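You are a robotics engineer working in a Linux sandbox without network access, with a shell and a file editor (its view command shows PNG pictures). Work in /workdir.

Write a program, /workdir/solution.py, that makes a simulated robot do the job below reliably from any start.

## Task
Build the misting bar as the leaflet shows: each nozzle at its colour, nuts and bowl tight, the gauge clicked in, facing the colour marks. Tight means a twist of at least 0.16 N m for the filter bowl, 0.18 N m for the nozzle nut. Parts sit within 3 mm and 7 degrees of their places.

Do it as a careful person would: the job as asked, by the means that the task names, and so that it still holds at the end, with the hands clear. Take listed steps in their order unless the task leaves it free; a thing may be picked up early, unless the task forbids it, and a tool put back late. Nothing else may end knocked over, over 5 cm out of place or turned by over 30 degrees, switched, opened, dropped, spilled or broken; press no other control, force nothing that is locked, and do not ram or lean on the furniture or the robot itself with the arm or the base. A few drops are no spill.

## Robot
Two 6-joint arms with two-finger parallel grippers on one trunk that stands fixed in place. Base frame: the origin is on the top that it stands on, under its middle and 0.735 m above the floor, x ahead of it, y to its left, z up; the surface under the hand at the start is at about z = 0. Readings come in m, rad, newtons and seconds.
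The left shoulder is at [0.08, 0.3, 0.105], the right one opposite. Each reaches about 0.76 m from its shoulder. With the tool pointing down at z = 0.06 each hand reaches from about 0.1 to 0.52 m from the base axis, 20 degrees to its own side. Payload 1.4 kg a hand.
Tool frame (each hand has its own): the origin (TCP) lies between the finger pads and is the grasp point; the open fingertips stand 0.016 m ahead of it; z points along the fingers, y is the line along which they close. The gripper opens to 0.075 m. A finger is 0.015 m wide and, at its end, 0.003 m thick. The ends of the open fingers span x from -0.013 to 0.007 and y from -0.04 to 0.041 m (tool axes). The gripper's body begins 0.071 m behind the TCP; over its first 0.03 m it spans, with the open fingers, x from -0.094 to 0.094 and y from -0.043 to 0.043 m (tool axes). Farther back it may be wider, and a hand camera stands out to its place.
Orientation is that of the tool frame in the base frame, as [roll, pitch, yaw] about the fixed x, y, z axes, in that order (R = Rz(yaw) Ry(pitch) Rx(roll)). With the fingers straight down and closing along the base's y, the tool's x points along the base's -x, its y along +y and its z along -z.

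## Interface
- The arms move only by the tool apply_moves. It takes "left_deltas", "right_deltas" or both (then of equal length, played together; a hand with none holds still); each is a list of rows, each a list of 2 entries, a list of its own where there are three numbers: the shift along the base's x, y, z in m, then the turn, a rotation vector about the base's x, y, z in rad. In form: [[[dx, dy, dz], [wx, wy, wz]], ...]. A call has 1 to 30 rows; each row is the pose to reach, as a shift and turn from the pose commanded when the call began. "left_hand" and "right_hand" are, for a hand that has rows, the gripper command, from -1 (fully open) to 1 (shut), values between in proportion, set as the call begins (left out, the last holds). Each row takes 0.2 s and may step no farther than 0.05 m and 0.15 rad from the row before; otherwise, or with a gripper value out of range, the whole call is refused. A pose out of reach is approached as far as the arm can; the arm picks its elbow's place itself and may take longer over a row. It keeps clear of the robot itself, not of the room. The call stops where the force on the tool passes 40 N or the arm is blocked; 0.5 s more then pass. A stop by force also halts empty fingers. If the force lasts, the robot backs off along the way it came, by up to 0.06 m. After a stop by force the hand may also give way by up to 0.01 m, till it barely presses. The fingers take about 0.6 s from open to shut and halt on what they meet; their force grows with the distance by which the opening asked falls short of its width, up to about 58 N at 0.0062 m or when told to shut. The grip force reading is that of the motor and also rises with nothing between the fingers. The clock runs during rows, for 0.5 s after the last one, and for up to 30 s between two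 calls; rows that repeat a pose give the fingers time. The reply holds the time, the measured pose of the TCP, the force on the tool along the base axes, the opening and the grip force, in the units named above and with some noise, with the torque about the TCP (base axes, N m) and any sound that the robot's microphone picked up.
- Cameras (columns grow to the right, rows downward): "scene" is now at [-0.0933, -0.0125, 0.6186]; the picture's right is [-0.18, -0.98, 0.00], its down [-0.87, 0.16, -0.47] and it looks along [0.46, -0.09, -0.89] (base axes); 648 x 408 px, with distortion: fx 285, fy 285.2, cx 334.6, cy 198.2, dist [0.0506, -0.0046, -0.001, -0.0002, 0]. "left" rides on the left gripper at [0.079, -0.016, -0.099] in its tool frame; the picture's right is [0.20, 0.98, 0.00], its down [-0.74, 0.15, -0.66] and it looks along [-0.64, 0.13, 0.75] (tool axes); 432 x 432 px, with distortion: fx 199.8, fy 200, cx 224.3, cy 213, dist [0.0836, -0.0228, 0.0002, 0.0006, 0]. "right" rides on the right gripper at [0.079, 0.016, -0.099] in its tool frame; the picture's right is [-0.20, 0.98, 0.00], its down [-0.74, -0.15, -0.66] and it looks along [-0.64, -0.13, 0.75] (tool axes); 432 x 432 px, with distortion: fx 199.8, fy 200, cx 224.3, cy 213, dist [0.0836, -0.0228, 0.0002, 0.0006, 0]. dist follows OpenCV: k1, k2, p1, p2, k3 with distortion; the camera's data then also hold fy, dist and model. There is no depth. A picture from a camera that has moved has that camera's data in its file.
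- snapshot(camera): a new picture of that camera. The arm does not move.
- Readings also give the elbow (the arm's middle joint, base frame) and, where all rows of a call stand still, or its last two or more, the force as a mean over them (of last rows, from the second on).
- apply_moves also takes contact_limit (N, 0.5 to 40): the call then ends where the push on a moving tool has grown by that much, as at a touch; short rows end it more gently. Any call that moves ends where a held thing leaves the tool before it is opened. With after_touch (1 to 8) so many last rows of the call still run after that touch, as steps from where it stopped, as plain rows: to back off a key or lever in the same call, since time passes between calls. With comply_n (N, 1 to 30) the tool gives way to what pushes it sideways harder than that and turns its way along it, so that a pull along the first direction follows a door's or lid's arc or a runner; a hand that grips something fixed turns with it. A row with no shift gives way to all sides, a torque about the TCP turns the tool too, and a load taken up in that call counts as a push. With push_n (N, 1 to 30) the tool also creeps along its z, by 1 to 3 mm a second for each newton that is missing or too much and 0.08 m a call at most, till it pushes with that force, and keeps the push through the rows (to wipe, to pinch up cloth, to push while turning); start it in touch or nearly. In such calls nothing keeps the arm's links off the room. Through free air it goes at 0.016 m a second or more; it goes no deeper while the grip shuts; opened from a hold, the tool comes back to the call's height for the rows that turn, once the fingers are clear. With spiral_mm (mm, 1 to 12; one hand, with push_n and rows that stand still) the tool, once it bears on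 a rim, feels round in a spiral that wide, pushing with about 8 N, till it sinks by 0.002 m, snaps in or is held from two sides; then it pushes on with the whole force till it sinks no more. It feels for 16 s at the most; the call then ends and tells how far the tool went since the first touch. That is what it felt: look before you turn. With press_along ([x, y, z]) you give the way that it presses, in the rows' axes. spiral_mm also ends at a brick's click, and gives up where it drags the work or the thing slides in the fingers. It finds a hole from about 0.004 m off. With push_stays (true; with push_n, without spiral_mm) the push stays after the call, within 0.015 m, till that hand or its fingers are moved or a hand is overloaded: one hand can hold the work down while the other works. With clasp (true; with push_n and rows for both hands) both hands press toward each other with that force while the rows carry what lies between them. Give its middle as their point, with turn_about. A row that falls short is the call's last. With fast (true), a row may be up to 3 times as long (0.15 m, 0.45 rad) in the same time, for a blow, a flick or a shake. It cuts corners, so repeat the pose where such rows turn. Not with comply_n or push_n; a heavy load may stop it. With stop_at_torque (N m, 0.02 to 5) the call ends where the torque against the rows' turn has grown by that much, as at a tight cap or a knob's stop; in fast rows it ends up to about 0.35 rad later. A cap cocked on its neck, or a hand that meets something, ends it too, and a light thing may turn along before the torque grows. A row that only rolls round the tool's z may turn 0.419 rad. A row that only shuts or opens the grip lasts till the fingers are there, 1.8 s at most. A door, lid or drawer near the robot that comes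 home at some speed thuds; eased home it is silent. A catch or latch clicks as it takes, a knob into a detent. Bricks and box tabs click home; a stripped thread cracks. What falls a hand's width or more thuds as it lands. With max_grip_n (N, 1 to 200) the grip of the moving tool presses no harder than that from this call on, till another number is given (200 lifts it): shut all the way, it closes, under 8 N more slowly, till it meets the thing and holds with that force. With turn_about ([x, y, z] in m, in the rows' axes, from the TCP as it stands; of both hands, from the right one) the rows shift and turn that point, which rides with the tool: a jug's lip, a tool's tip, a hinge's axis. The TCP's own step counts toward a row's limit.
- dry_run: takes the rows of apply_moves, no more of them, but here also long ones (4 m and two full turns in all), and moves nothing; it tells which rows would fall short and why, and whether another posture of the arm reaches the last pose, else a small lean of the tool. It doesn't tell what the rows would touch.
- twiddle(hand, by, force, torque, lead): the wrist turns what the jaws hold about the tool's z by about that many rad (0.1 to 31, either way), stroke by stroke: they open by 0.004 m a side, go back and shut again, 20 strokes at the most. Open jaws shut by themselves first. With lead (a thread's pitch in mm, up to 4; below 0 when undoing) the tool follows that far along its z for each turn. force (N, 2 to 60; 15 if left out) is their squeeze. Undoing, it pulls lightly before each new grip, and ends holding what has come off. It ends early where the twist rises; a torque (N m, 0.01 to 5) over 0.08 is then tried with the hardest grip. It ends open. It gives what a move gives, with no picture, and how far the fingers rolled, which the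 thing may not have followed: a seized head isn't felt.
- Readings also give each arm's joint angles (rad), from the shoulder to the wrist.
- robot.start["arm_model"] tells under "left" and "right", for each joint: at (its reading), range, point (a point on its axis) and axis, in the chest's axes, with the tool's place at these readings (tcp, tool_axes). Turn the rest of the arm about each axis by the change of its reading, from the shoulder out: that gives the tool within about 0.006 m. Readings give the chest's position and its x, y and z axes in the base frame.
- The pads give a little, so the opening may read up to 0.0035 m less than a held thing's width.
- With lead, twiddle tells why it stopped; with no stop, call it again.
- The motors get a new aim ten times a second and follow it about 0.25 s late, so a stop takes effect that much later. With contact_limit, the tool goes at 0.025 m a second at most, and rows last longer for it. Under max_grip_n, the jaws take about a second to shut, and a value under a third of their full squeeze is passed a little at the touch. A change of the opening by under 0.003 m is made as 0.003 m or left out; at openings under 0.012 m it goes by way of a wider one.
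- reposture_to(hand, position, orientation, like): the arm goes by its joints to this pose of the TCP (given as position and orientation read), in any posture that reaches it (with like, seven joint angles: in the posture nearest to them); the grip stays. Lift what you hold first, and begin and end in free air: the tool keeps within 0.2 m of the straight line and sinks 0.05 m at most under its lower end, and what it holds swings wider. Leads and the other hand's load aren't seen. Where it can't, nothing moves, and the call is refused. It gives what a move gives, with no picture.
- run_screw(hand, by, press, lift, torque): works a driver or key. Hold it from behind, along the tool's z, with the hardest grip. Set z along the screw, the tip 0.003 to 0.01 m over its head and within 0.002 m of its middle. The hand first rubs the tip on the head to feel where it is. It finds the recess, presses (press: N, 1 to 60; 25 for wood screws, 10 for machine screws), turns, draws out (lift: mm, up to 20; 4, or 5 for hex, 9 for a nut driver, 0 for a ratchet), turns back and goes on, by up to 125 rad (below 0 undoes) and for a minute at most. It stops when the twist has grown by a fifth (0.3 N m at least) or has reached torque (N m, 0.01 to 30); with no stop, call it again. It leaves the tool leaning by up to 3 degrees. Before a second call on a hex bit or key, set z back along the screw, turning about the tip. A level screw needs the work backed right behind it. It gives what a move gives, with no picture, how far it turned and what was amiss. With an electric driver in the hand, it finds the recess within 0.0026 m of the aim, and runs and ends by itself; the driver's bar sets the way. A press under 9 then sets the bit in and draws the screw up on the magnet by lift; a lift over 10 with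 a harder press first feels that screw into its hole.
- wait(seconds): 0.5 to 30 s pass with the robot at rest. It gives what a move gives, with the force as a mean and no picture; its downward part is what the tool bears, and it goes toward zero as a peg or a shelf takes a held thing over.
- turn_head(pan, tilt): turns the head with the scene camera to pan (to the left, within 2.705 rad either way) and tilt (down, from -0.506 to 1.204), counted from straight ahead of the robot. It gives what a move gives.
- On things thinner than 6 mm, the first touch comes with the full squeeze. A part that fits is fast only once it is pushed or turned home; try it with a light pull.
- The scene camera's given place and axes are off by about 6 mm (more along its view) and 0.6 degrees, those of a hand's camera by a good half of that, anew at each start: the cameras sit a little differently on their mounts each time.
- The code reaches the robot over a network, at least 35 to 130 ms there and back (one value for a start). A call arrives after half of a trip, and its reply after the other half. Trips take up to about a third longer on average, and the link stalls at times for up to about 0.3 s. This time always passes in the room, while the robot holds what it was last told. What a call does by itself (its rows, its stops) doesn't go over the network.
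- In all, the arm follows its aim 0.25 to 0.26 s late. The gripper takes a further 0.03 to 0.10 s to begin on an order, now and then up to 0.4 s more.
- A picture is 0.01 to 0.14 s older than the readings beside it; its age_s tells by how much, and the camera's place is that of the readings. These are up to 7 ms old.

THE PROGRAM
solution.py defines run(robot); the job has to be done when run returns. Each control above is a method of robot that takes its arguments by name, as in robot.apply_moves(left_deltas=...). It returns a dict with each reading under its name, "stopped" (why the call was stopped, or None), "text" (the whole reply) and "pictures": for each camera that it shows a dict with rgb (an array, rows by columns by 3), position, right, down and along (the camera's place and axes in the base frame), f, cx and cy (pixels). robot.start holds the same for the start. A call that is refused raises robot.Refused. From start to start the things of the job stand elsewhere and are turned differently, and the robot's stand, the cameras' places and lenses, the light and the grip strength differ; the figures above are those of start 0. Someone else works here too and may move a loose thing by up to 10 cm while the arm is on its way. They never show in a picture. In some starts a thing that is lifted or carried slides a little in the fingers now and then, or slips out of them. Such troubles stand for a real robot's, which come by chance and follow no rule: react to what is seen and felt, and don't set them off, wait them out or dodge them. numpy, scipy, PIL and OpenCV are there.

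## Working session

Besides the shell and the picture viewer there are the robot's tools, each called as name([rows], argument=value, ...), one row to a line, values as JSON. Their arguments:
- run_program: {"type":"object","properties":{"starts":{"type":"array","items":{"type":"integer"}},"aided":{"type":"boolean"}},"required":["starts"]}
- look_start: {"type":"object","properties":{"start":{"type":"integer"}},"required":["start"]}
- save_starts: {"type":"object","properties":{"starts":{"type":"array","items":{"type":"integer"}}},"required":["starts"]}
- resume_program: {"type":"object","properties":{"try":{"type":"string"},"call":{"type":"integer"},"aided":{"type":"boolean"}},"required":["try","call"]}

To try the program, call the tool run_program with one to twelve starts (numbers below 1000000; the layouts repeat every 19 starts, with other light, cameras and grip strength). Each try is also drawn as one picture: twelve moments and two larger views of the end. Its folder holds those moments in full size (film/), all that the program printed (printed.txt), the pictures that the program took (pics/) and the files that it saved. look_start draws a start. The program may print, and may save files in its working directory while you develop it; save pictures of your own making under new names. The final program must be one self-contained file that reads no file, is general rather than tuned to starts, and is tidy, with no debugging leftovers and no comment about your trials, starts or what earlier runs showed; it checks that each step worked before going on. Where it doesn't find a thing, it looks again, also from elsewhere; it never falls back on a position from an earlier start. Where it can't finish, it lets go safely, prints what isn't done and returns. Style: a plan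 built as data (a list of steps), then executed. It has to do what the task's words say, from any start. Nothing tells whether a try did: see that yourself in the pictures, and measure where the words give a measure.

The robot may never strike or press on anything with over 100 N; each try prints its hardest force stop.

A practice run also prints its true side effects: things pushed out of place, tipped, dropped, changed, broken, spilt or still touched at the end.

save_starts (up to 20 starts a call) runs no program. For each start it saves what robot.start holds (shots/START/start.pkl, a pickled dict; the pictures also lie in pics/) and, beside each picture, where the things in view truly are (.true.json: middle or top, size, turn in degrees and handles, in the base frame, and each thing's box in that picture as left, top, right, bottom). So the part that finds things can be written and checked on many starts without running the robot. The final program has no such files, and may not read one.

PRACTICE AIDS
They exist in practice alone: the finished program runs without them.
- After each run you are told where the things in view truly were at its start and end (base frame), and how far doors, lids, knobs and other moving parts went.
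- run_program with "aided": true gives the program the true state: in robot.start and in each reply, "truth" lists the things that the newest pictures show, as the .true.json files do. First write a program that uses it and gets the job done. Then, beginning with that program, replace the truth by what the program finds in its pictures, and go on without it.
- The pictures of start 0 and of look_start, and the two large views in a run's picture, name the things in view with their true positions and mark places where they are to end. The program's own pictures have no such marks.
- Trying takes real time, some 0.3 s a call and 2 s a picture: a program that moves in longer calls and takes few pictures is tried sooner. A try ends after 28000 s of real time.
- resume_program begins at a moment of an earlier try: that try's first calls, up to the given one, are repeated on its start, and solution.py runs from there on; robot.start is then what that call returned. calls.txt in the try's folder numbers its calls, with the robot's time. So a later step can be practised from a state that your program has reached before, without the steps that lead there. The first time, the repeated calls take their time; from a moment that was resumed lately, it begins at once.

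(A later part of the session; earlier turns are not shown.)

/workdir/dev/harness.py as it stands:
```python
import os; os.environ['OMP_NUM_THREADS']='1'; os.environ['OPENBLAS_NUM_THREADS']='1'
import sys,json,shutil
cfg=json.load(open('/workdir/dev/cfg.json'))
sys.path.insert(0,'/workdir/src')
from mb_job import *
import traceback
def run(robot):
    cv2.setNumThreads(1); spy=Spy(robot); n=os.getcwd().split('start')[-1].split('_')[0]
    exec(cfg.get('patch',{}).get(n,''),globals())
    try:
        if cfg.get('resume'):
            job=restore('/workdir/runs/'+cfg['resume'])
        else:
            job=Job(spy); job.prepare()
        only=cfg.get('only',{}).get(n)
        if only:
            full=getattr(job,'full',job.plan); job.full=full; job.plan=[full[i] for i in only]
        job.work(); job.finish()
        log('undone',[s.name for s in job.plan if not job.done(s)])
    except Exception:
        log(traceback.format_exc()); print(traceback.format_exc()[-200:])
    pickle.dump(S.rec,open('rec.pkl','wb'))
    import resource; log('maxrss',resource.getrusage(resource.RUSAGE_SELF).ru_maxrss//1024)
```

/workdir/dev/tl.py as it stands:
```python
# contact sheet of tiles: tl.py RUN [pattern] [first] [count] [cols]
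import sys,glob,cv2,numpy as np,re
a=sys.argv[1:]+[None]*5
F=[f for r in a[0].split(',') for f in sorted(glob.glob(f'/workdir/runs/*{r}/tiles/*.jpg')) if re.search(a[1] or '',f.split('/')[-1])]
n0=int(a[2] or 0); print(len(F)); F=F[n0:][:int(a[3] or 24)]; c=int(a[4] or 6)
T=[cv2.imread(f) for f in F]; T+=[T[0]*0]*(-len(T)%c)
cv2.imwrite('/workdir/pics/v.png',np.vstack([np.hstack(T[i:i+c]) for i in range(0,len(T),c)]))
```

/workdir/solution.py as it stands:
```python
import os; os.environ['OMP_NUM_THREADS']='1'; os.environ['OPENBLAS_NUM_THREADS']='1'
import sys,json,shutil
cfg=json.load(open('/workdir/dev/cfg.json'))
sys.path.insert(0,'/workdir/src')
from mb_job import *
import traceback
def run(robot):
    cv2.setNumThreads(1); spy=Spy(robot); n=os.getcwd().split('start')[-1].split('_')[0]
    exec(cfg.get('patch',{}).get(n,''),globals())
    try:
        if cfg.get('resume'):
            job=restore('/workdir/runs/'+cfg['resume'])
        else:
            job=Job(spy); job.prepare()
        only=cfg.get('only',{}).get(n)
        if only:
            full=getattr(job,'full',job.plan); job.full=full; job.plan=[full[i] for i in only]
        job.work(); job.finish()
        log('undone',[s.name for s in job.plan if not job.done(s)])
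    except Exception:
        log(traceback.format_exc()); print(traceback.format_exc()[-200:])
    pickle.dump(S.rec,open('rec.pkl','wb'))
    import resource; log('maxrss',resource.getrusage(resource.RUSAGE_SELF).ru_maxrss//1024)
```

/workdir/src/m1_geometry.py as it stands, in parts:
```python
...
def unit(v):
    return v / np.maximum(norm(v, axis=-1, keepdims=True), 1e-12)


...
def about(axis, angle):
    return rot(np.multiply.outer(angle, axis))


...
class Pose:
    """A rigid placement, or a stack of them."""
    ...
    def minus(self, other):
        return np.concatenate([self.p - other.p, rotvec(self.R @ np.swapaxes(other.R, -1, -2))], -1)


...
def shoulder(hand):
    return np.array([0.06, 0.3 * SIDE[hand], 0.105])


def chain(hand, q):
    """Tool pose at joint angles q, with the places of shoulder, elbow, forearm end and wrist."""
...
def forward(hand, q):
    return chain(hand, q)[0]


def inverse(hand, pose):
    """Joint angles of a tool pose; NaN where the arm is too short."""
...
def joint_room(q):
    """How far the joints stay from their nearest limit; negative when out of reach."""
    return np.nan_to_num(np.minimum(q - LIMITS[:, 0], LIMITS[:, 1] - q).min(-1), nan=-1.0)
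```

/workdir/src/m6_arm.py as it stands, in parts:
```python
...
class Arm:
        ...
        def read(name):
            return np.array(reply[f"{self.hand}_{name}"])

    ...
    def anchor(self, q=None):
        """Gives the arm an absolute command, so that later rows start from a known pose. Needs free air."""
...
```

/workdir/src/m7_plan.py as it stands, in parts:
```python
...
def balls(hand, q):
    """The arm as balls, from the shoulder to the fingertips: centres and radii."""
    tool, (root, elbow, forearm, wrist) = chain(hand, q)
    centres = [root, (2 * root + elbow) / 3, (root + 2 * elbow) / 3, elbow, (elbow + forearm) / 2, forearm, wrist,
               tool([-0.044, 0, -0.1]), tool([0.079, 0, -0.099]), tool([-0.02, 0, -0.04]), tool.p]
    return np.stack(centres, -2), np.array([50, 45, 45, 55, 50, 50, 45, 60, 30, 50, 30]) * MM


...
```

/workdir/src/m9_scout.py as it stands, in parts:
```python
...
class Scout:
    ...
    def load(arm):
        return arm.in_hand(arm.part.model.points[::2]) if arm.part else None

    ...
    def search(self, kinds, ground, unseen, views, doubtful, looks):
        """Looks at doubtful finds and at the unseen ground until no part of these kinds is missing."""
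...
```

View /workdir/start0/pics/000_scene.png

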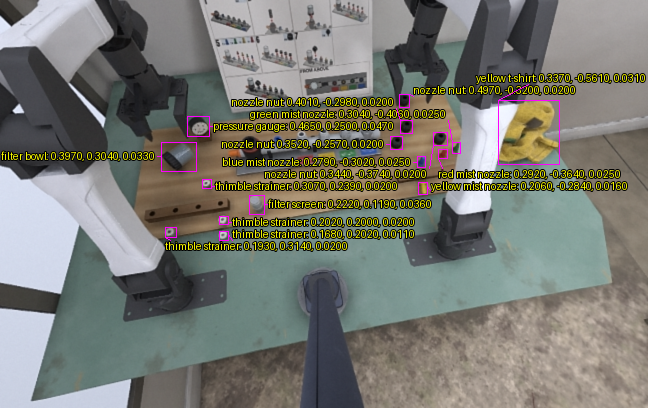

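```bash
cd /workdir && grep -n "^\[2[5-8][0-9] " runs/013_start17/log.txt | cut -c1-250 | sed -n '18,60p'; ls runs/013_start17 runs/013_start17/film; grep "^.* bar " runs/013_start17/log.txt | head -3
```

```text
221:[269 525s c83] --- leg left tilt -20 style 1 (0, 0) total 3.9 [-0.06 -0.17  2.52  1.12  1.4   0.64] (array([239.4, 158.4,  13.2]), True)
222:[270 528s c83]   <apply_moves> None left hand out of reach, approached as far as the arm can: row 7 (row 7: the arm would meet the robot's body; short by 0.008 m and 0.017 rad)
223:[270 528s c83] !!! the left arm was stopped: out of reach
224:[270 528s c83] ===== strainer in the blue port
225:[270 528s c84] --- leg left tilt -20 style 3 (0, 0) total 4.1 [ 1.09 -0.16  2.5   1.14  1.78 -0.51] (array([239.4, 158.4,  13.2]), True)
226:[272 535s c84]   <apply_moves> None left hand out of reach, approached as far as the arm can: row 21 (row 21: the arm would meet the robot's body; short by 0.003 m and 0.035 rad)
227:[272 535s c84] !!! the left arm was stopped: out of reach
228:[273 536s c84]   <apply_moves> None left hand out of reach, approached as far as the arm can: row 1 (row 1: the arm would meet the robot's body; short by 0.006 m and 0.052 rad)
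229:[273 536s c84] !!! the left arm was stopped: out of reach
230:[274 537s c84]   <apply_moves> stopped in row 3 (left hand): the arm was blocked (forearm on something outside)  / the left forearm leant on something, up to 40 N / hardest press of base, trunk or arm so far: 39 N
231:[274 537s c84] !!! the left arm was stopped: stopped in row 3 (left hand): the arm was blocked (forearm on something outside); the commanded pose is now the measured one
232:[275 538s c84]   <apply_moves> stopped in row 4 (left hand): the arm was blocked (forearm on something outside)  / the left forearm leant on something, up to 54 N / hardest press of base, trunk or arm so far: 53 N
233:[275 538s c84] !!! the left arm was stopped: stopped in row 4 (left hand): the arm was blocked (forearm on something outside); the commanded pose is now the measured one
234:[276 540s c84]   <apply_moves> stopped in row 4 (left hand): the arm was blocked (forearm on something outside)  / the left forearm leant on something, up to 54 N / hardest press of base, trunk or arm so far: 53 N
235:[276 540s c84] !!! the left arm was stopped: stopped in row 4 (left hand): the arm was blocked (forearm on something outside); the commanded pose is now the measured one
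236:[277 541s c84]   <apply_moves> stopped in row 4 (left hand): the arm was blocked (forearm on something outside)  / the left forearm leant on something, up to 54 N / hardest press of base, trunk or arm so far: 53 N
237:[277 541s c84] !!! the left arm was stopped: stopped in row 4 (left hand): the arm was blocked (forearm on something outside); the commanded pose is now the measured one
238:[278 542s c84]   <apply_moves> stopped in row 4 (left hand): the arm was blocked (forearm on something outside)  / the left forearm leant on something, up to 54 N / hardest press of base, trunk or arm so far: 53 N
239:[278 542s c84] !!! the left arm was stopped: stopped in row 4 (left hand): the arm was blocked (forearm on something outside); the commanded pose is now the measured one
240:[279 544s c84]   <apply_moves> stopped in row 4 (left hand): the arm was blocked (forearm on something outside)  / the left forearm leant on something, up to 58 N / hardest press of base, trunk or arm so far: 57 N
241:[279 544s c84] !!! the left arm was stopped: stopped in row 4 (left hand): the arm was blocked (forearm on something outside); the commanded pose is now the measured one
242:[280 545s c84]   <apply_moves> stopped in row 4 (left hand): the arm was blocked (forearm on something outside)  / the left forearm leant on something, up to 56 N / hardest press of base, trunk or arm so far: 57 N
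243:[280 545s c84] !!! the left arm was stopped: stopped in row 4 (left hand): the arm was blocked (forearm on something outside); the commanded pose is now the measured one
244:[281 547s c84]   <apply_moves> stopped in row 4 (left hand): the arm was blocked (forearm on something outside)  / the left forearm leant on something, up to 55 N / hardest press of base, trunk or arm so far: 57 N
245:[281 547s c85] !!! the left arm was stopped: stopped in row 4 (left hand): the arm was blocked (forearm on something outside); the commanded pose is now the measured one
246:[282 548s c85]   <apply_moves> stopped in row 4 (left hand): the arm was blocked (forearm on something outside)  / the left forearm leant on something, up to 55 N / hardest press of base, trunk or arm so far: 57 N
247:[282 548s c85] !!! the left arm was stopped: stopped in row 4 (left hand): the arm was blocked (forearm on something outside); the commanded pose is now the measured one
248:[283 550s c85]   <apply_moves> stopped in row 4 (left hand): the arm was blocked (forearm on something outside)  / the left forearm leant on something, up to 54 N / hardest press of base, trunk or arm so far: 57 N
249:[283 550s c85] !!! the left arm was stopped: stopped in row 4 (left hand): the arm was blocked (forearm on something outside); the commanded pose is now the measured one
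250:[284 551s c85]   <apply_moves> stopped in row 4 (left hand): the arm was blocked (forearm on something outside)  / the left forearm leant on something, up to 55 N / hardest press of base, trunk or arm so far: 57 N
251:[284 551s c85] !!! the left arm was stopped: stopped in row 4 (left hand): the arm was blocked (forearm on something outside); the commanded pose is now the measured one
252:[285 552s c85]   <apply_moves> stopped in row 4 (left hand): the arm was blocked (forearm on something outside)  / the left forearm leant on something, up to 54 N / hardest press of base, trunk or arm so far: 57 N
253:[285 552s c85] !!! the left arm was stopped: stopped in row 4 (left hand): the arm was blocked (forearm on something outside); the commanded pose is now the measured one
254:[286 554s c85]   <apply_moves> stopped in row 4 (left hand): the arm was blocked (forearm on something outside) left hand out of reach, approached as far as the arm can: row 3 (row 3: the arm would meet the robot's body; short by 0.006 m and 0.05
255:[286 554s c85] !!! the left arm was stopped: stopped in row 4 (left hand): the arm was blocked (forearm on something outside); the commanded pose is now the measured one
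256:[286 554s c85] undone ['strainer in the blue port']
257:[286 554s c85] maxrss 237
runs/013_start17:
calls.txt
ckpt
film
film.png
log.txt
pics
printed.txt
rec.pkl
solution.py
tiles
views

runs/013_start17/film:
00_0s.png
01_24s.png
02_46s.png
03_77s.png
04_105s.png
05_137s.png
06_196s.png
07_245s.png
08_311s.png
09_388s.png
10_455s.png
11_554s.png
[1 0s c2] bar [ 366.4 -106.5   -0. ] [ 0.    -0.    -0.698] ('red', 'yellow', 'green', 'blue')
```

View /workdir/runs/013_start17/film/11_554s.png

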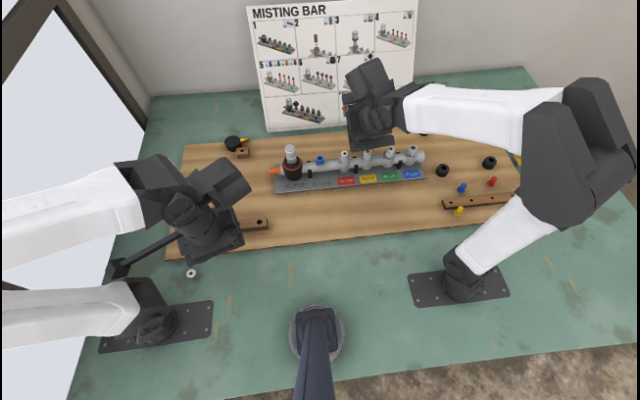

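```bash
cd /workdir && cat > dev/x_body.py <<'E'
import os; os.environ['OMP_NUM_THREADS']='1'; os.environ['OPENBLAS_NUM_THREADS']='1'
import sys,pickle,time
sys.path.insert(0,'/workdir/src')
from mb_job import *
def gaps(hand,q):
    c,r=balls(hand,q)
    own=(norm(c[:,7:,None]-c[:,None,:3],axis=-1)-r[7:,None]-r[:3]).min((1,2))
    base=(norm(c[:,7:,:2]-shoulder(hand)[:2],axis=-1)-r[7:]-.042).min(1)
    col=(norm(c[:,1:,:2]-[-.015,0],axis=-1)-r[1:]-.035).min(1)
    return np.minimum(own,base),col
def run(robot):
    n=int(os.getcwd().split('start')[-1]); rng=np.random.default_rng(n); hand='left' if n%2==0 else 'right'
    arms=[Arm(robot,h) for h in SIDE]
    for a in arms: a.anchor(HOMES[0])
    arm=arms[n%2]; out=[]; t0=time.time()
    N=40000
    x,y,z,tilt,az,roll=rng.uniform((-.02,.02,.01,0,-np.pi,-np.pi),(.33,.5,.14,1.1,np.pi,np.pi),(N,6)).T
    P=Pose(np.c_[x,y*SIDE[hand],z],about(Z,az)@about(Y,tilt)@about(Z,roll)@DOWN); q=inverse(hand,P); q=q[joint_room(q)>.05]
    own,col=gaps(hand,q)
    A=q[(own>-.03)&(own<-.01)&(col>.03)][:110]; B=q[(col>-.03)&(col<-.01)&(own>.03)][:40]
    origin=forward(hand,HOMES[0])
    for tag,T in (('own',A),('col',B)):
        for t in T:
            path=np.linspace(HOMES[0],t,300); g=np.minimum(*gaps(hand,path)); i=np.flatnonzero(g<.065)
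            if not len(i) or i[0]<10: continue
            rows=np.r_[np.linspace(path[0],path[i[0]],9)[1:-1],np.linspace(path[i[0]],t,23)]
            try: r=robot.dry_run(**{hand+'_deltas':forward(hand,rows).minus(origin).reshape(-1,2,3).tolist()}); text=r.get('text')
            except Exception as e: text='REF '+str(e)
            out.append((tag,hand,rows,text))
            if time.time()-t0>400: break
    pickle.dump(out,open('dry.pkl','wb')); print(len(out),time.time()-t0)
E
cp dev/x_body.py solution.py
```

```text
(no output)
```

run_program(starts=[6,13])

```text
start 6: the program ran to its end; ended at 10 s after 152 calls; force stops 0; side effects: none; picture: runs/014_start6/film.png
truly, at the start (base frame, m): filter screen middle [0.01, 0.543, 0.027], turned 74.0 degrees; red mist nozzle middle [0.246, -0.075, 0.025], turned 59.0 degrees; thimble strainer middle [0.158, 0.565, 0.02], turned -123.0 degrees; yellow mist nozzle middle [0.217, 0.003, 0.025], turned -55.0 degrees; thimble strainer middle [0.146, 0.45, 0.02], turned -101.0 degrees; green mist nozzle middle [0.244, -0.168, 0.025], turned -48.0 degrees; thimble strainer middle [0.103, 0.44, 0.011], turned 2.0 degrees; blue mist nozzle middle [0.195, -0.045, 0.033], turned -90.0 degrees; filter bowl middle [0.266, 0.55, 0.033], turned 0.0 degrees; pressure gauge middle [0.366, 0.515, 0.019], turned 62.0 degrees; nozzle nut middle [0.305, -0.035, 0.02], turned -90.0 degrees; nozzle nut middle [0.287, -0.168, 0.02], turned -83.0 degrees; nozzle nut middle [0.362, -0.001, 0.02], turned -95.0 degrees; nozzle nut middle [0.403, -0.14, 0.02], turned -169.0 degrees; misting bar middle [0.32, 0.234, 0.044], turned -90.0 degrees; yellow t-shirt middle [0.287, -0.311, 0.031], its own corners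 (two of the hem, then the upper outer ends) [[0.298, -0.343, 0.009], [0.305, -0.317, 0.001], [0.373, -0.253, 0.001], [0.187, -0.338, 0.002]], the middle of its top edge [0.27, -0.267, 0.002], 21% lying open
truly, at the end (base frame, m): filter screen middle [0.01, 0.543, 0.027], turned 74.0 degrees; red mist nozzle middle [0.246, -0.075, 0.025], turned 59.0 degrees; thimble strainer middle [0.158, 0.565, 0.02], turned -123.0 degrees; yellow mist nozzle middle [0.217, 0.003, 0.025], turned -55.0 degrees; green mist nozzle middle [0.244, -0.168, 0.025], turned -48.0 degrees; thimble strainer middle [0.103, 0.44, 0.011], turned 2.0 degrees; blue mist nozzle middle [0.195, -0.045, 0.033], turned -90.0 degrees; pressure gauge middle [0.366, 0.515, 0.019], turned 62.0 degrees; nozzle nut middle [0.305, -0.035, 0.02], turned -90.0 degrees; nozzle nut middle [0.287, -0.168, 0.02], turned -83.0 degrees; nozzle nut middle [0.362, -0.001, 0.02], turned -95.0 degrees; nozzle nut middle [0.403, -0.14, 0.02], turned -169.0 degrees
150 39.306989908218384

start 13: the program ran to its end; ended at 18 s after 152 calls; force stops 0; side effects: none; picture: runs/014_start13/film.png
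truly, at the start (base frame, m): filter screen middle [0.33, 0.553, 0.036], turned 59.0 degrees; thimble strainer middle [0.277, 0.393, 0.02], turned 6.0 degrees; red mist nozzle middle [0.207, -0.13, 0.016], turned 88.0 degrees; yellow mist nozzle middle [0.217, -0.05, 0.025], turned 38.0 degrees; thimble strainer middle [0.159, 0.56, 0.011], turned -139.0 degrees; green mist nozzle middle [0.281, -0.163, 0.025], turned 108.0 degrees; thimble strainer middle [0.15, 0.485, 0.011], turned -110.0 degrees; blue mist nozzle middle [0.245, -0.095, 0.033], turned -90.0 degrees; filter bowl middle [0.395, 0.54, 0.039], turned -90.0 degrees; pressure gauge middle [0.52, 0.503, 0.02], turned 107.0 degrees; nozzle nut middle [0.301, -0.06, 0.02], turned -95.0 degrees; nozzle nut middle [0.371, -0.229, 0.02], turned 155.0 degrees; nozzle nut middle [0.466, -0.068, 0.02], turned -25.0 degrees; nozzle nut middle [0.496, -0.129, 0.02], turned 135.0 degrees; yellow t-shirt middle [0.337, -0.361, 0.031], its own corners (two of the hem, then the upper outer ends) [[0.348, -0.393, 0.009], [0.355, -0.367, 0.001], [0.423, -0.303, 0.001], [0.237, -0.388, 0.002]], the middle of its top edge [0.32, -0.317, 0.002], 21% lying open
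truly, at the end (base frame, m): filter screen middle [0.33, 0.553, 0.036], turned 59.0 degrees; thimble strainer middle [0.277, 0.393, 0.02], turned 6.0 degrees; red mist nozzle middle [0.207, -0.13, 0.016], turned 88.0 degrees; yellow mist nozzle middle [0.217, -0.05, 0.025], turned 38.0 degrees; thimble strainer middle [0.159, 0.56, 0.011], turned -139.0 degrees; green mist nozzle middle [0.281, -0.163, 0.025], turned 108.0 degrees; thimble strainer middle [0.15, 0.485, 0.011], turned -110.0 degrees; blue mist nozzle middle [0.245, -0.095, 0.033], turned -90.0 degrees; filter bowl middle [0.395, 0.54, 0.039], turned -90.0 degrees; pressure gauge middle [0.52, 0.503, 0.02], turned 107.0 degrees; nozzle nut middle [0.301, -0.06, 0.02], turned -95.0 degrees; nozzle nut middle [0.371, -0.229, 0.02], turned 155.0 degrees; nozzle nut middle [0.466, -0.068, 0.02], turned -25.0 degrees; nozzle nut middle [0.496, -0.129, 0.02], turned 135.0 degrees
150 43.36761403083801
```

```bash
cd /workdir && cp dev/harness.py solution.py && cat > dev/b2.py <<'E'
import sys; sys.path.insert(0,'/workdir/dev'); from vw import *
import re
D=pickle.load(open('runs/014_start6/dry.pkl','rb'))+pickle.load(open('runs/014_start13/dry.pkl','rb'))
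for d in D[:2]+D[112:113]: print(d[3][:500]); print('--')
E
python3 dev/b2.py
```

```text
left hand would fall short: row 27, 28, 29, 30 (row 27: the arm would meet the robot's body; short by 0.009 m and 0.0 rad; no clear posture reaches the last pose from here)
--
left hand would fall short: row 30 (row 30: the arm would meet the robot's body; short by 0.005 m and 0.035 rad; no clear posture reaches the last pose from here; it does with the tool turned by [-0.192, -0.157, -0.07] rad about the base axes)
--
left hand would fall short: row 21, 22, 23, 24, 25, 26, 27, 28, 29, 30 (row 21: the arm would meet the robot's body; short by 0.004 m and 0.0 rad; no clear posture reaches the last pose from here; it does with the tool turned by [0.052, 0.524, -0.035] rad about the base axes)
--
```

```bash
cd /workdir && cat > dev/b2.py <<'E'
import sys; sys.path.insert(0,'/workdir/dev'); from vw import *
import re
from scipy.optimize import least_squares
D=pickle.load(open('runs/014_start6/dry.pkl','rb'))+pickle.load(open('runs/014_start13/dry.pkl','rb'))
B={'own':[], 'col':[]}; free=[]; import collections; why=collections.Counter()
for tag,hand,rows,text in D:
    m=re.search(r'row (\d+): ([^;)]*)',text)
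    why[tag,m.group(2) if m else text[:40]]+=1
    if not m: free.append((tag,hand,rows[-1])); continue
    i=int(m.group(1))-1
    if 'body' in m.group(2) and i>0: B[tag].append((hand,rows[i-1],rows[i],i))
print(why)
pickle.dump((B,free),open('dev/body.pkl','wb'))
for tag in B:
    Q=np.array([(a+b)/2 for h,a,b,i in B[tag]]); c,r=balls('left',Q)
    print(tag,len(Q),'first rows',np.percentile([b[3] for b in B[tag]],[0,5,25,50,75,100]))
    if tag=='own':
        G=norm(c[:,7:,None]-c[:,None,:3],axis=-1)-r[7:,None]-r[:3]; own=G.min((1,2)); k=G.reshape(len(G),-1).argmin(1)
        for kk in np.unique(k): print(' pair',kk//3+7,kk%3,(k==kk).sum(),mm(np.percentile(own[k==kk],[0,10,50,90,100])))
    else:
        G=norm(c[:,1:,:2]-[-.015,0],axis=-1)-r[1:]-.035; k=G.argmin(1)
        for kk in np.unique(k): print(' ball',kk+1,(k==kk).sum(),mm(np.percentile(G.min(1)[k==kk],[0,10,50,90,100])))
E
python3 dev/b2.py
```

```text
Counter({('own', "the arm would meet the robot's body"): 174, ('col', "the arm would meet the robot's body"): 63, ('own', 'every row is in reach'): 45, ('col', 'every row is in reach'): 16, ('own', 'joint 1 at its end (1 is at the shoulder'): 1, ('col', 'joint 4 at its end (1 is at the shoulder'): 1})
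own 174 first rows [ 8.   16.95 22.   25.   27.   29.  ]
 pair 7 0 38 [-21.5  -7.1   9.8  21.9  62.2]
 pair 8 0 57 [-29.3 -18.7  -8.5   6.3  61.2]
 pair 8 1 19 [-25.2 -11.1   1.8  29.9 101.7]
 pair 9 0 54 [-8.3 -0.7  6.8 20.8 54.2]
 pair 10 0 6 [-13.7  -7.9  -1.4  30.5  58.5]
col 63 first rows [15. 17. 19. 21. 26. 29.]
 ball 4 1 [9.6 9.6 9.6 9.6 9.6]
 ball 5 13 [-63.5 -46.6 -24.8   2.7  26. ]
 ball 6 3 [-63.4 -56.8 -30.3 -14.7 -10.8]
 ball 7 27 [-54.  -38.7 -24.6  -3.   12.7]
 ball 8 8 [-48.5 -36.3 -27.3 -17.   -5.4]
 ball 9 6 [-19.1 -12.5   0.2   8.2  14.3]
 ball 10 5 [-8.7 -7.4  3.3  9.1 12. ]
```

```bash
cd /workdir && cat > dev/b3.py <<'E'
import sys; sys.path.insert(0,'/workdir/dev'); from vw import *
from scipy.optimize import least_squares
B,free=pickle.load(open('dev/body.pkl','rb'))
A=B['own']+B['col']; Qa=np.array([b[1] for b in A]); Qb=np.array([b[2] for b in A]); Qf=np.array([f[2] for f in free])
def seg(P,a,b):
    d=b-a; t=np.clip(((P-a[:,None])*d[:,None]).sum(-1)/(d*d).sum(-1)[:,None],0,1); return norm(P-a[:,None]-t[...,None]*d[:,None],axis=-1)
def pre(Q):
    tool,links=chain('left',Q); return tool,links,Q
def parts(x,P):
    tool,(root,elbow,fore,wrist),Q=P
    H=x[:4*NH].reshape(-1,4)*MM; y=x[4*NH:]*MM
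    sym=np.r_[H[:NS]*[1,-1,1,1],H]
    c=np.concatenate([tool(sym[:,:3]),fore[:,None],wrist[:,None],((fore+elbow)/2)[:,None]],1); r=np.r_[sym[:,3],y[0],y[1],y[2]]
    n=len(sym); o=np.ones((len(Q),1)); out=unit(root-shoulder('left'))
    G={}
    G['base']=seg(c[:,:n],o*[.06,.3,-.1],o*[.06,.3,y[3]])-r[:n]-y[4]
    G['sh']=norm(c[:,:n]-(shoulder('left')+out*y[5]+Z*y[6])[:,None],axis=-1)-r[:n]-y[7]
    G['up']=seg(c[:,:n],root,elbow)-r[:n]-y[8]
    G['col']=seg(c,o*[y[9],0,-.1],o*[y[10],0,.6])-r-y[11]
    d=np.maximum(abs(c[:,:n]-[.06,.3,0])-[y[12],y[13],y[14]],0); G['plate']=norm(d,axis=-1)-r[:n]
    d=np.maximum(np.stack([norm(c[:,:n,:2]-[-.015,0],axis=-1)-y[15],c[:,:n,2]-y[16]],-1),0); G['disc']=norm(d,axis=-1)-r[:n]
    return G
def gap(x,P,T=.001):
    g=np.concatenate(list(parts(x,P).values()),1); m=g.min(1); return m-T*np.log(np.exp(-(g-m[:,None])/T).sum(1))
H0=[(0,38,5,8),(-10,42,-20,15),(-30,45,-50,22),(-70,45,-75,22),(-20,45,-80,22),(-44,0,-110,40),(79,-16,-105,30),(40,-10,-100,20),(100,-16,-120,20)]; NS=5; NH=len(H0)
x0=np.r_[np.ravel(H0),45,40,40,60,45,20,0,50,35,-15,-15,35,42,106,12,62,30].astype(float)
Pa,Pb,Pf=pre(Qa),pre(Qb),pre(Qf)
def res(x,T): return np.r_[np.minimum(gap(x,Pa,T),0)*1e3,np.maximum(gap(x,Pb,T),0)*1e3,np.minimum(gap(x,Pf,T),0)*1e3,(x-x0)*.06]
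x=x0
for T in (.006,.003,.001,.0003):
    x=least_squares(res,x,args=(T,),loss='soft_l1',f_scale=2,max_nfev=40).x
    r=res(x,T); n=len(A); print(T,np.percentile(r[:n],[0,2,10]).round(1),np.percentile(r[n:2*n],[90,98,100]).round(1),r[2*n:2*n+len(Qf)].min().round(1))
print(x[:4*NH].reshape(-1,4).round(0)); print(dict(zip('fore wrist mid baseh baser shx shz shr upr colx0 colx1 colr px py pz discr disch'.split(),x[4*NH:].round(0))))
G=parts(x,Pb); import collections
print(collections.Counter(min(((g[i].min(),k,int(g[i].argmin())) for k,g in G.items()))[1:] for i in range(len(A))).most_common())
bad=np.argsort(-r[n:2*n])[:8]
for i in bad: print(r[n+i].round(1),Qb[i].round(2),mm(Pb[0].p[i]))
E
python3 dev/b3.py
```

```text
0.006 [-6.1 -3.5 -2. ] [ 1.9  5.1 53.8] -5.1
0.003 [-5.9 -3.4 -1.1] [ 1.1  2.6 45.1] -5.5
0.001 [-6.2 -1.4 -0.6] [0.6 1.6 2.8] -1.7
0.0003 [-6.2 -1.4 -0.3] [0.3 1.4 2.8] -1.6
[[  -8.   26.   -3.   -0.]
 [ -27.   31.  -21.   -2.]
 [ -25.   43.  -55.   -0.]
 [ -76.   46.  -63.   -0.]
 [  -7.   50.  -61.   -3.]
 [ -46.   -1. -125.    9.]
 [  77.  -20. -120.    0.]
 [  42.  -19.  -95.   -5.]
 [ 109.   -9. -117.  -28.]]
{'fore': np.float64(42.0), 'wrist': np.float64(10.0), 'mid': np.float64(40.0), 'baseh': np.float64(60.0), 'baser': np.float64(41.0), 'shx': np.float64(28.0), 'shz': np.float64(-2.0), 'shr': np.float64(60.0), 'upr': np.float64(65.0), 'colx0': np.float64(51.0), 'colx1': np.float64(-176.0), 'colr': np.float64(48.0), 'px': np.float64(64.0), 'py': np.float64(128.0), 'pz': np.float64(89.0), 'discr': np.float64(123.0), 'disch': np.float64(130.0)}
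[(('up', 11), 33), (('plate', 5), 20), (('disc', 0), 19), (('plate', 0), 18), (('col', 3), 15), (('up', 13), 12), (('sh', 9), 12), (('col', 8), 7), (('sh', 5), 6), (('sh', 3), 6), (('sh', 2), 5), (('plate', 8), 5), (('sh', 0), 5), (('up', 9), 5), (('disc', 3), 5), (('plate', 7), 4), (('up', 4), 4), (('plate', 11), 4), (('plate', 3), 4), (('sh', 4), 4), (('sh', 8), 4), (('col', 13), 4), (('sh', 11), 3), (('sh', 13), 3), (('up', 3), 3), (('col', 4), 3), (('sh', 6), 2), (('col', 1), 2), (('disc', 5), 2), (('disc', 8), 2), (('col', 14), 2), (('col', 11), 2), (('up', 7), 1), (('sh', 1), 1), (('plate', 2), 1), (('sh', 12), 1), (('up', 12), 1), (('up', 2), 1), (('sh', 7), 1), (('col', 5), 1), (('disc', 11), 1), (('disc', 10), 1), (('col', 2), 1), (('col', 15), 1)]
2.8 [ 1.27 -0.38  2.34  1.17  1.12 -0.57] [ 52.1 153.8  78.8]
2.6 [-1.22 -0.18  2.37  1.02  1.65 -0.25] [ 89.4 448.   36. ]
2.0 [ 1.41 -0.37  2.4   0.86  1.88  1.95] [110.8  57.8  63.3]
1.8 [ 1.07 -0.77  2.42  1.06  1.49 -0.49] [138.2 170.  100.1]
1.5 [ 1.06 -0.74  2.39  0.92  1.65 -0.04] [162.2 147.4 114. ]
1.4 [ 0.42 -0.08  2.35  1.03  1.25 -0.16] [172.9 199.   31.6]
1.4 [ 1.13 -0.76  2.37  1.21  1.21 -0.63] [ 82.9 171.  108.9]
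1.3 [-0.71 -0.81  2.69  0.65  1.03  0.18] [246.3 339.5  70.6]
```

```bash
cd /workdir && cat > dev/b4.py <<'E'
import sys; sys.path.insert(0,'/workdir/dev'); from vw import *
from scipy.optimize import least_squares
B,free=pickle.load(open('dev/body.pkl','rb'))
A=B['own']+B['col']; Qa=np.array([b[1] for b in A]); Qb=np.array([b[2] for b in A]); Qf=np.array([f[2] for f in free])
def seg(P,a,b):
    d=b-a; t=np.clip(((P-a[:,None])*d[:,None]).sum(-1)/(d*d).sum(-1)[:,None],0,1); return norm(P-a[:,None]-t[...,None]*d[:,None],axis=-1)
def pre(Q):
    tool,links=chain('left',Q); return tool,links,Q
def parts(x,P):
    tool,(root,elbow,fore,wrist),Q=P
    H=x[:3*NH].reshape(-1,3)*MM; y=x[3*NH:]*MM
    c=tool(np.r_[H[:NS]*[1,-1,1],H]); o=np.ones((len(Q),1))
    G={}
    G['up']=seg(c,root,elbow)-y[0]
    G['col']=seg(c,o*[y[1],0,0],o*[y[2],0,.5])-y[3]
    G['fore']=seg(np.stack([fore,wrist],1),o*[y[1],0,0],o*[y[2],0,.5])-y[4]
    for k,cen,half in (('plate',[.06,.3,0],y[5:8]),('disc',[y[11],0,0],y[8:11])):
        d=abs(c-cen)-half; G[k]=norm(np.maximum(d,0),axis=-1)+np.minimum(d.max(-1),0)-.02
    return G
def gap(x,P,T=.001):
    g=np.concatenate(list(parts(x,P).values()),1); m=g.min(1); return m-T*np.log(np.exp(-(g-m[:,None])/T).sum(1))
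H0=[(-8,26,-3),(-27,31,-21),(-76,46,-63),(-7,50,-61),(-46,10,-130),(77,-20,-120),(42,-19,-95)]; NS=5; NH=len(H0)
x0=np.r_[np.ravel(H0),65,19,-143,48,90,44,108,69,90,90,110,-15].astype(float)
Pa,Pb,Pf=pre(Qa),pre(Qb),pre(Qf)
def res(x,T): return np.r_[np.minimum(gap(x,Pa,T),0)*1e3,np.maximum(gap(x,Pb,T),0)*2e3,np.minimum(gap(x,Pf,T),0)*1e3,(x-x0)*.08]
x=x0
for T in (.003,.001,.0003):
    x=least_squares(res,x,args=(T,),loss='soft_l1',f_scale=2,max_nfev=60).x
    r=res(x,T); n=len(A); print(T,np.percentile(r[:n],[0,2,10]).round(1),np.percentile(r[n:2*n]/2,[90,98,100]).round(1),r[2*n:2*n+len(Qf)].min().round(1))
print(x[:3*NH].reshape(-1,3).round(0).tolist()); print(dict(zip('upr colx0 colx1 colr forer px py pz dx dy dz dx0'.split(),x[3*NH:].round(0).tolist())))
T=np.array([[1.4,.55,1.48,.28,1.43,-.09],[-.07,-.43,2.48,1.2,1.41,.63],[1.1,-.37,2.46,1.25,1.8,-.53],[1.61,.14,2.35,1.11,2.19,-.81],[-.63,-.66,2.73,.52,1.14,-.64],[1.3,-.25,2.38,1.31,1.82,-.41]])
print({k:mm(g.min(1)) for k,g in parts(x,pre(T)).items()})
E
python3 dev/b4.py
```

```text
0.003 [-19.7  -7.4  -3. ] [ 0.7  4.9 49.2] -7.2
0.001 [-19.7  -7.   -2.9] [ 0.8  4.9 49.9] -8.6
0.0003 [-19.6  -6.9  -2.9] [ 0.8  5.  49.9] -8.8
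[[-5.0, 34.0, -7.0], [-40.0, 24.0, -36.0], [-81.0, 49.0, -61.0], [-7.0, 49.0, -64.0], [-48.0, 19.0, -130.0], [82.0, -17.0, -118.0], [27.0, -17.0, -93.0]]
{'upr': 65.0, 'colx0': 11.0, 'colx1': -182.0, 'colr': 63.0, 'forer': 94.0, 'px': 34.0, 'py': 103.0, 'pz': 61.0, 'dx': 74.0, 'dy': 10.0, 'dz': 92.0, 'dx0': -31.0}
{'up': array([268.9,  -6.8,  -7.5,  55.5,  15.7,   2.2]), 'col': array([108. , 206.1, 132. ,  65.3, 330.3, 107.6]), 'fore': array([136.8, 310. , 153.6,  25.2, 323.9, 118.2]), 'plate': array([284.5,  26. ,   2.2,  21.4,  -6.1,  -4. ]), 'disc': array([100.7, 214.3, 139.6,  57.7, 340.8, 117.8])}
```

```bash
cd /workdir && python3 - <<'E'
s=open('dev/b4.py').read()
s=s.replace("""    for k,cen,half in (('plate',[.06,.3,0],y[5:8]),('disc',[y[11],0,0],y[8:11])):
        d=abs(c-cen)-half; G[k]=norm(np.maximum(d,0),axis=-1)+np.minimum(d.max(-1),0)-.02
""","""    d=abs(c-[.06,.3,0])-y[5:8]; G['plate']=norm(np.maximum(d,0),axis=-1)+np.minimum(d.max(-1),0)-y[10]
    G['disc']=np.maximum(norm(c[...,:2]-[y[11],0],axis=-1)-y[8],c[...,2]-y[9])
""").replace("65,19,-143,48,90,44,108,69,90,90,110,-15]","65,19,-143,48,90,54,118,79,123,130,10,-15]").replace("(.003,.001,.0003)","(.001,.0003)").replace("dx dy dz dx0","dr dh round dx0")
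s+="""
for i in np.argsort(-r[n:2*n])[:4]: print((r[n+i]/2).round(1),Qb[i].round(2),mm(Pb[0].p[i]))
"""
open('dev/b4.py','w').write(s)
E
python3 dev/b4.py
```

```text
0.001 [-18.9  -6.1  -3.4] [0.9 3.  7. ] -8.5
0.0003 [-19.2  -6.3  -3.4] [1.  3.1 7. ] -8.6
[[-5.0, 34.0, -6.0], [-35.0, 22.0, -44.0], [-78.0, 50.0, -63.0], [-6.0, 48.0, -64.0], [-46.0, 20.0, -126.0], [81.0, -17.0, -118.0], [25.0, -12.0, -200.0]]
{'upr': 65.0, 'colx0': 18.0, 'colx1': -198.0, 'colr': 64.0, 'forer': -62.0, 'px': 57.0, 'py': 126.0, 'pz': 83.0, 'dr': 12.0, 'dh': 153.0, 'round': -4.0, 'dx0': 108.0}
{'up': array([199.6,  -7.2,  -7.9,  56. ,  15.7,   2.1]), 'col': array([104. , 204.6, 130.6,  60.8, 326.3, 106.6]), 'fore': array([295. , 465.4, 309.7, 180.3, 480.7, 274.5]), 'plate': array([283. ,  26.8,   3.2,  12.1,  -6.8,  -6. ]), 'disc': array([ 70.8, 198. , 153.5,  47.1, 334.8, 128.9])}
7.0 [-1.05  0.25  2.36  1.15  1.16  1.26] [216.9 360.4  18. ]
6.7 [ 1.47  0.19  1.81  1.41  1.97 -1.47] [190.2  54.4 114. ]
4.2 [ 1.31  0.2   1.96  1.33  0.83 -1.26] [37.7 65.4 72.2]
3.5 [-1.5  -0.21  2.55  1.26  0.79  1.13] [211.7 384.   97.4]
```

```bash
cd /workdir && grep -E "leg|!!!|=====|put down|gripped|recheck|last|tap|GONE|found" runs/013_start2/log.txt | awk -F'[][ ]' '$2>=440 && $2<=640' | cut -c1-210 | sed 's/ c[0-9]*\]/]/; s/array//' | head -70
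```

```text
[450 843s]   tap 0 sunk 11.4 [ 27.4  13.1 -11.4] bearing 1.0
[456 850s] ===== green nozzle on its strainer
[456 850s] --- leg right tilt 115 style 2 (0, 0) total 6.9 [-1.05 -0.18  2.37  0.67  1.69  0.58] (([174.4,  -4.1,  18.8]), False)
[458 855s] recheck 1.51 green nozzle [ 187.8 -497.9   16. ] tip 101 | err [ 0.8 -0.9 -0. ] tilt 102 yaw 141.0 true [ 187. -497.   16.]
[460 857s] last 0.68 green nozzle [ 188.  -497.7   16.6] tip 100 | err [ 1.  -0.7  0.6] tilt 102 yaw 141.0 true [ 187. -497.   16.]
[464 864s] gripped 0.0107 0.0117
[472 878s] put down 2.2 tip 99
[474 881s] --- leg left tilt -55 style 2 (0, 0) total 4.1 [ 1.33 -0.29  2.63  0.01  1.75  0.23] (([197. , 152.3,  26. ]), True)
[477 891s] recheck 1.82 green nozzle [169.1   9.7  16.8] tip 99 | err [ 1.1 -0.3 -0.2] tilt 99 yaw -1.0 true [168.  10.  17.]
[479 894s] last 0.88 green nozzle [169.4   9.2  17.7] tip 98 | err [ 1.4 -0.8  0.7] tilt 99 yaw -1.0 true [168.  10.  17.]
[483 901s] gripped 0.0107 0.0117
[489 910s] !!! the left arm was stopped: out of reach
[495 920s] put down 0.6 tip 89
[497 922s] ===== green nozzle on its strainer
[497 922s] --- leg left tilt -65 style 2 (0, 0) total 4.4 [ 1.05 -0.04  2.3   0.51  1.04 -0.93] (([197. , 152.3,  26. ]), True)
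[499 924s] recheck 1.74 green nozzle [163.4  14.8  16.9] tip 99 | err [-0.6 -1.2  0.9] tilt 99 yaw -59.0 true [164.  16.  16.]
[501 926s] last 0.84 green nozzle [163.8  13.5  16.7] tip 99 | err [-0.2 -2.5  0.7] tilt 99 yaw -59.0 true [164.  16.  16.]
[506 934s] gripped 0.0165 0.0117
[508 936s] !!! the fingers missed the green nozzle
[508 936s] ===== green nozzle on its strainer
[508 936s] --- leg right tilt 100 style 2 (0, 0) total 6.2 [1.25 0.41 1.7  0.95 1.55 0.22] (([ 377.7, -484.7,   18.8]), False)
[511 948s] recheck 1.65 green nozzle [165.   16.7  17. ] tip 99 | err [1.  0.7 1. ] tilt 99 yaw -58.0 true [164.  16.  16.]
[513 950s] last 0.86 green nozzle [164.5  16.7  17.5] tip 98 | err [0.5 0.7 1.5] tilt 99 yaw -58.0 true [164.  16.  16.]
[518 960s] gripped 0.0107 0.0117
[529 975s] put down -3.2 tip 99
[531 977s] --- leg right tilt 60 style 2 (0, 0) total 3.9 [-0.11  0.66  1.61  1.13  2.16 -1.04] (([197. , 152.3,  26. ]), True)
[533 980s] recheck 1.79 green nozzle [ 381.  -465.8   16. ] tip 100 | err [ 1.   1.2 -1. ] tilt 99 yaw -55.0 true [ 380. -467.   17.]
[535 983s] last 0.91 green nozzle [ 381.2 -465.9   15.6] tip 101 | err [ 1.2  1.1 -1.4] tilt 99 yaw -55.0 true [ 380. -467.   17.]
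[540 993s] gripped 0.0238 0.0117
[542 996s] !!! the fingers missed the green nozzle
[542 996s] ===== green nozzle on its strainer
[542 996s] --- leg right tilt 100 style 2 (0, 0) total 6.4 [-0.37  0.37  1.76  0.94  1.56 -1.37] (([ 357.7, -484.7,   18.8]), False)
[544 1000s] recheck 1.71 green nozzle [ 381.7 -466.4   15.6] tip 100 | err [ 1.7  0.6 -1.4] tilt 99 yaw -55.0 true [ 380. -467.   17.]
[546 1002s] last 0.85 green nozzle [ 381.6 -466.6   15.4] tip 100 | err [ 1.6  0.4 -1.6] tilt 99 yaw -55.0 true [ 380. -467.   17.]
[551 1012s] gripped 0.011 0.0117
[560 1021s] put down -1.7 tip 99
[562 1024s] --- leg right tilt 60 style 2 (0, 0) total 3.9 [-0.12  0.59  1.73  1.08  2.16 -1.04] (([197. , 152.3,  26. ]), True)
[564 1027s] recheck 1.82 green nozzle [ 365.  -466.7   16. ] tip 99 | err [ 1.   1.3 -1. ] tilt 99 yaw -66.0 true [ 364. -468.   17.]
[566 1029s] last 0.92 green nozzle [ 365.3 -467.    15.8] tip 100 | err [ 1.3  1.  -1.2] tilt 99 yaw -66.0 true [ 364. -468.   17.]
[571 1040s] gripped 0.0238 0.0117
[573 1042s] !!! the fingers missed the green nozzle
[573 1042s] ===== green nozzle on its strainer
[573 1042s] --- leg right tilt 100 style 2 (0, 0) total 6.5 [-0.39  0.31  1.85  0.92  1.55 -1.44] (([174.4,  -4.1,  18.8]), False)
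[575 1046s] recheck 1.78 green nozzle [ 364.9 -467.3   16. ] tip 100 | err [ 0.9  0.7 -1. ] tilt 99 yaw -66.0 true [ 364. -468.   17.]
[577 1048s] last 0.81 green nozzle [ 364.8 -467.1   15.6] tip 100 | err [ 0.8  0.9 -1.4] tilt 99 yaw -66.0 true [ 364. -468.   17.]
[581 1057s] gripped 0.0107 0.0117
[589 1070s] put down 3.2 tip 100
[591 1073s] --- leg left tilt -55 style 2 (0, 0) total 4.1 [ 1.33 -0.3   2.64  0.02  1.74  0.22] (([197. , 152.3,  26. ]), True)
[594 1083s] recheck 1.79 green nozzle [167.4  13.9  16.9] tip 99 | err [ 1.4 -0.1 -0.1] tilt 99 yaw 11.0 true [166.  14.  17.]
[596 1085s] last 0.88 green nozzle [167.8  13.3  17.4] tip 98 | err [ 1.8 -0.7  0.4] tilt 99 yaw 11.0 true [166.  14.  17.]
[605 1097s] gripped 0.0165 0.0117
[607 1100s] !!! the fingers missed the green nozzle
[607 1100s] ===== green nozzle on its strainer
[607 1100s] --- leg left tilt -55 style 2 (0, 0) total 5.2 [ 1.31 -0.29  2.62  0.04  1.73  0.22] (([197. , 152.3,  26. ]), True)
[609 1101s] recheck 1.82 green nozzle [166.7  14.   17.3] tip 99 | err [ 1.7 -0.   0.3] tilt 99 yaw 3.0 true [165.  14.  17.]
[611 1104s] last 0.89 green nozzle [167.2  12.9  17.2] tip 98 | err [ 2.2 -1.1  0.2] tilt 99 yaw 3.0 true [165.  14.  17.]
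[619 1117s] gripped 0.0165 0.0117
[621 1120s] !!! the fingers missed the green nozzle
[621 1120s] ===== green nozzle on its strainer
[621 1120s] --- leg left tilt -55 style 2 (0, 0) total 6.8 [ 1.31 -0.29  2.62  0.03  1.72  0.2 ] (([197. , 152.3,  26. ]), True)
[623 1121s] recheck 1.81 green nozzle [165.8  13.9  16.4] tip 99 | err [ 0.8 -0.1  0.4] tilt 99 yaw -2.0 true [165.  14.  16.]
[625 1123s] last 0.87 green nozzle [166.4  12.7  17.2] tip 98 | err [ 1.4 -1.3  1.2] tilt 99 yaw -2.0 true [165.  14.  16.]
[632 1133s] gripped 0.0165 0.0117
[634 1136s] !!! the fingers missed the green nozzle
[634 1136s] ===== green nozzle on its strainer
[634 1136s] --- leg right tilt 100 style 2 (0, 0) total 6.2 [ 1.35  0.36  1.77  0.92  1.53 -0.67] (([ 377.7, -484.7,   18.8]), False)
[637 1147s] recheck 1.82 green nozzle [164.7  14.9  17.3] tip 98 | err [-0.3  0.9  1.3] tilt 99 yaw -2.0 true [165.  14.  16.]
[639 1149s] last 0.76 green nozzle [164.8  15.5  17.5] tip 98 | err [-0.2  1.5  1.5] tilt 99 yaw -2.0 true [165.  14.  16.]
```

```bash
cd /workdir && ls runs/013_start2/tiles | grep -E "_(04[78]|050|053[0-9]|059)[0-9]*_" | tr '\n' ' '; python3 dev/tl.py 013_start2 '_(0477|0479|048[4-8]|0499|0501|0533|0535|0596)_(rech|last|held)' 0 12 6; grep -E "^\[(53[1-9]|540|48[0-8]) " runs/013_start2/log.txt | cut -c1-230
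```

```text
0238_0477_cal.jpg 0239_0477_recheck.jpg 0240_0479_last.jpg 0241_0485_held.jpg 0242_0488_held.jpg 0243_0488_hover.jpg 0247_0501_last.jpg 0253_0533_cal.jpg 0254_0533_recheck.jpg 0255_0535_last.jpg 0269_0594_cal.jpg 0270_0594_recheck.jpg 0271_0596_last.jpg 9
[480 897s c92]    trim [ 2.9 -3.1] [3, 4] [ 0.2 -0.2] [ 0.2 -0.2]
[482 899s c92] pick at [-0.1 -0.1  0.6] [-0.3 -0.6 -0.2]
[483 901s c92]   <apply_moves> stopped in row 4 (left hand): the held thing left the tool 
[483 901s c92] gripped 0.0107 0.0117
[485 902s c92] held 0.71 [ 0.4  0.2 -0.5] [ 0.  -1.6  0.2] green nozzle [168.4   8.3  48.2] tip 101 | err [ 0.4 -0.7  1.2] tilt 100 yaw -4.0 true [168.   9.  47.]
[488 909s c93] held 0.71 [ 0.8 -0.1  0.8] [ 0.   2.3 -0. ] green nozzle [196.4 153.7  56.2] tip 12 | err [ 1.4 -0.3  1.2] tilt 13 yaw 15.0 true [195. 154.  55.]
[488 909s c93]    sight 0.67 457 [-0.  -0.7  0.6] [-0.08  0.01 -0.13]
[488 909s c93]   over [-1.   2.5 -0. ] turn 1.5 lean 10 tool 46
[531 977s c97] --- leg right tilt 60 style 2 (0, 0) total 3.9 [-0.11  0.66  1.61  1.13  2.16 -1.04] (array([197. , 152.3,  26. ]), True)
[533 980s c97] cal right 1.00 27 [1.9] 15 0 
[533 980s c97] recheck 1.79 green nozzle [ 381.  -465.8   16. ] tip 100 | err [ 1.   1.2 -1. ] tilt 99 yaw -55.0 true [ 380. -467.   17.]
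[535 983s c98] last 0.91 green nozzle [ 381.2 -465.9   15.6] tip 101 | err [ 1.2  1.1 -1.4] tilt 99 yaw -55.0 true [ 380. -467.   17.]
[537 989s c98]    trim [ 0.6 -3.2] [4, 5] [-0.3 -1.4] [4, 5] [ 0.1 -1.6]
[540 993s c98] pick at [2.6 1.4 5.8] [1.7 4.1 0.8]
[540 993s c98] gripped 0.0238 0.0117
```

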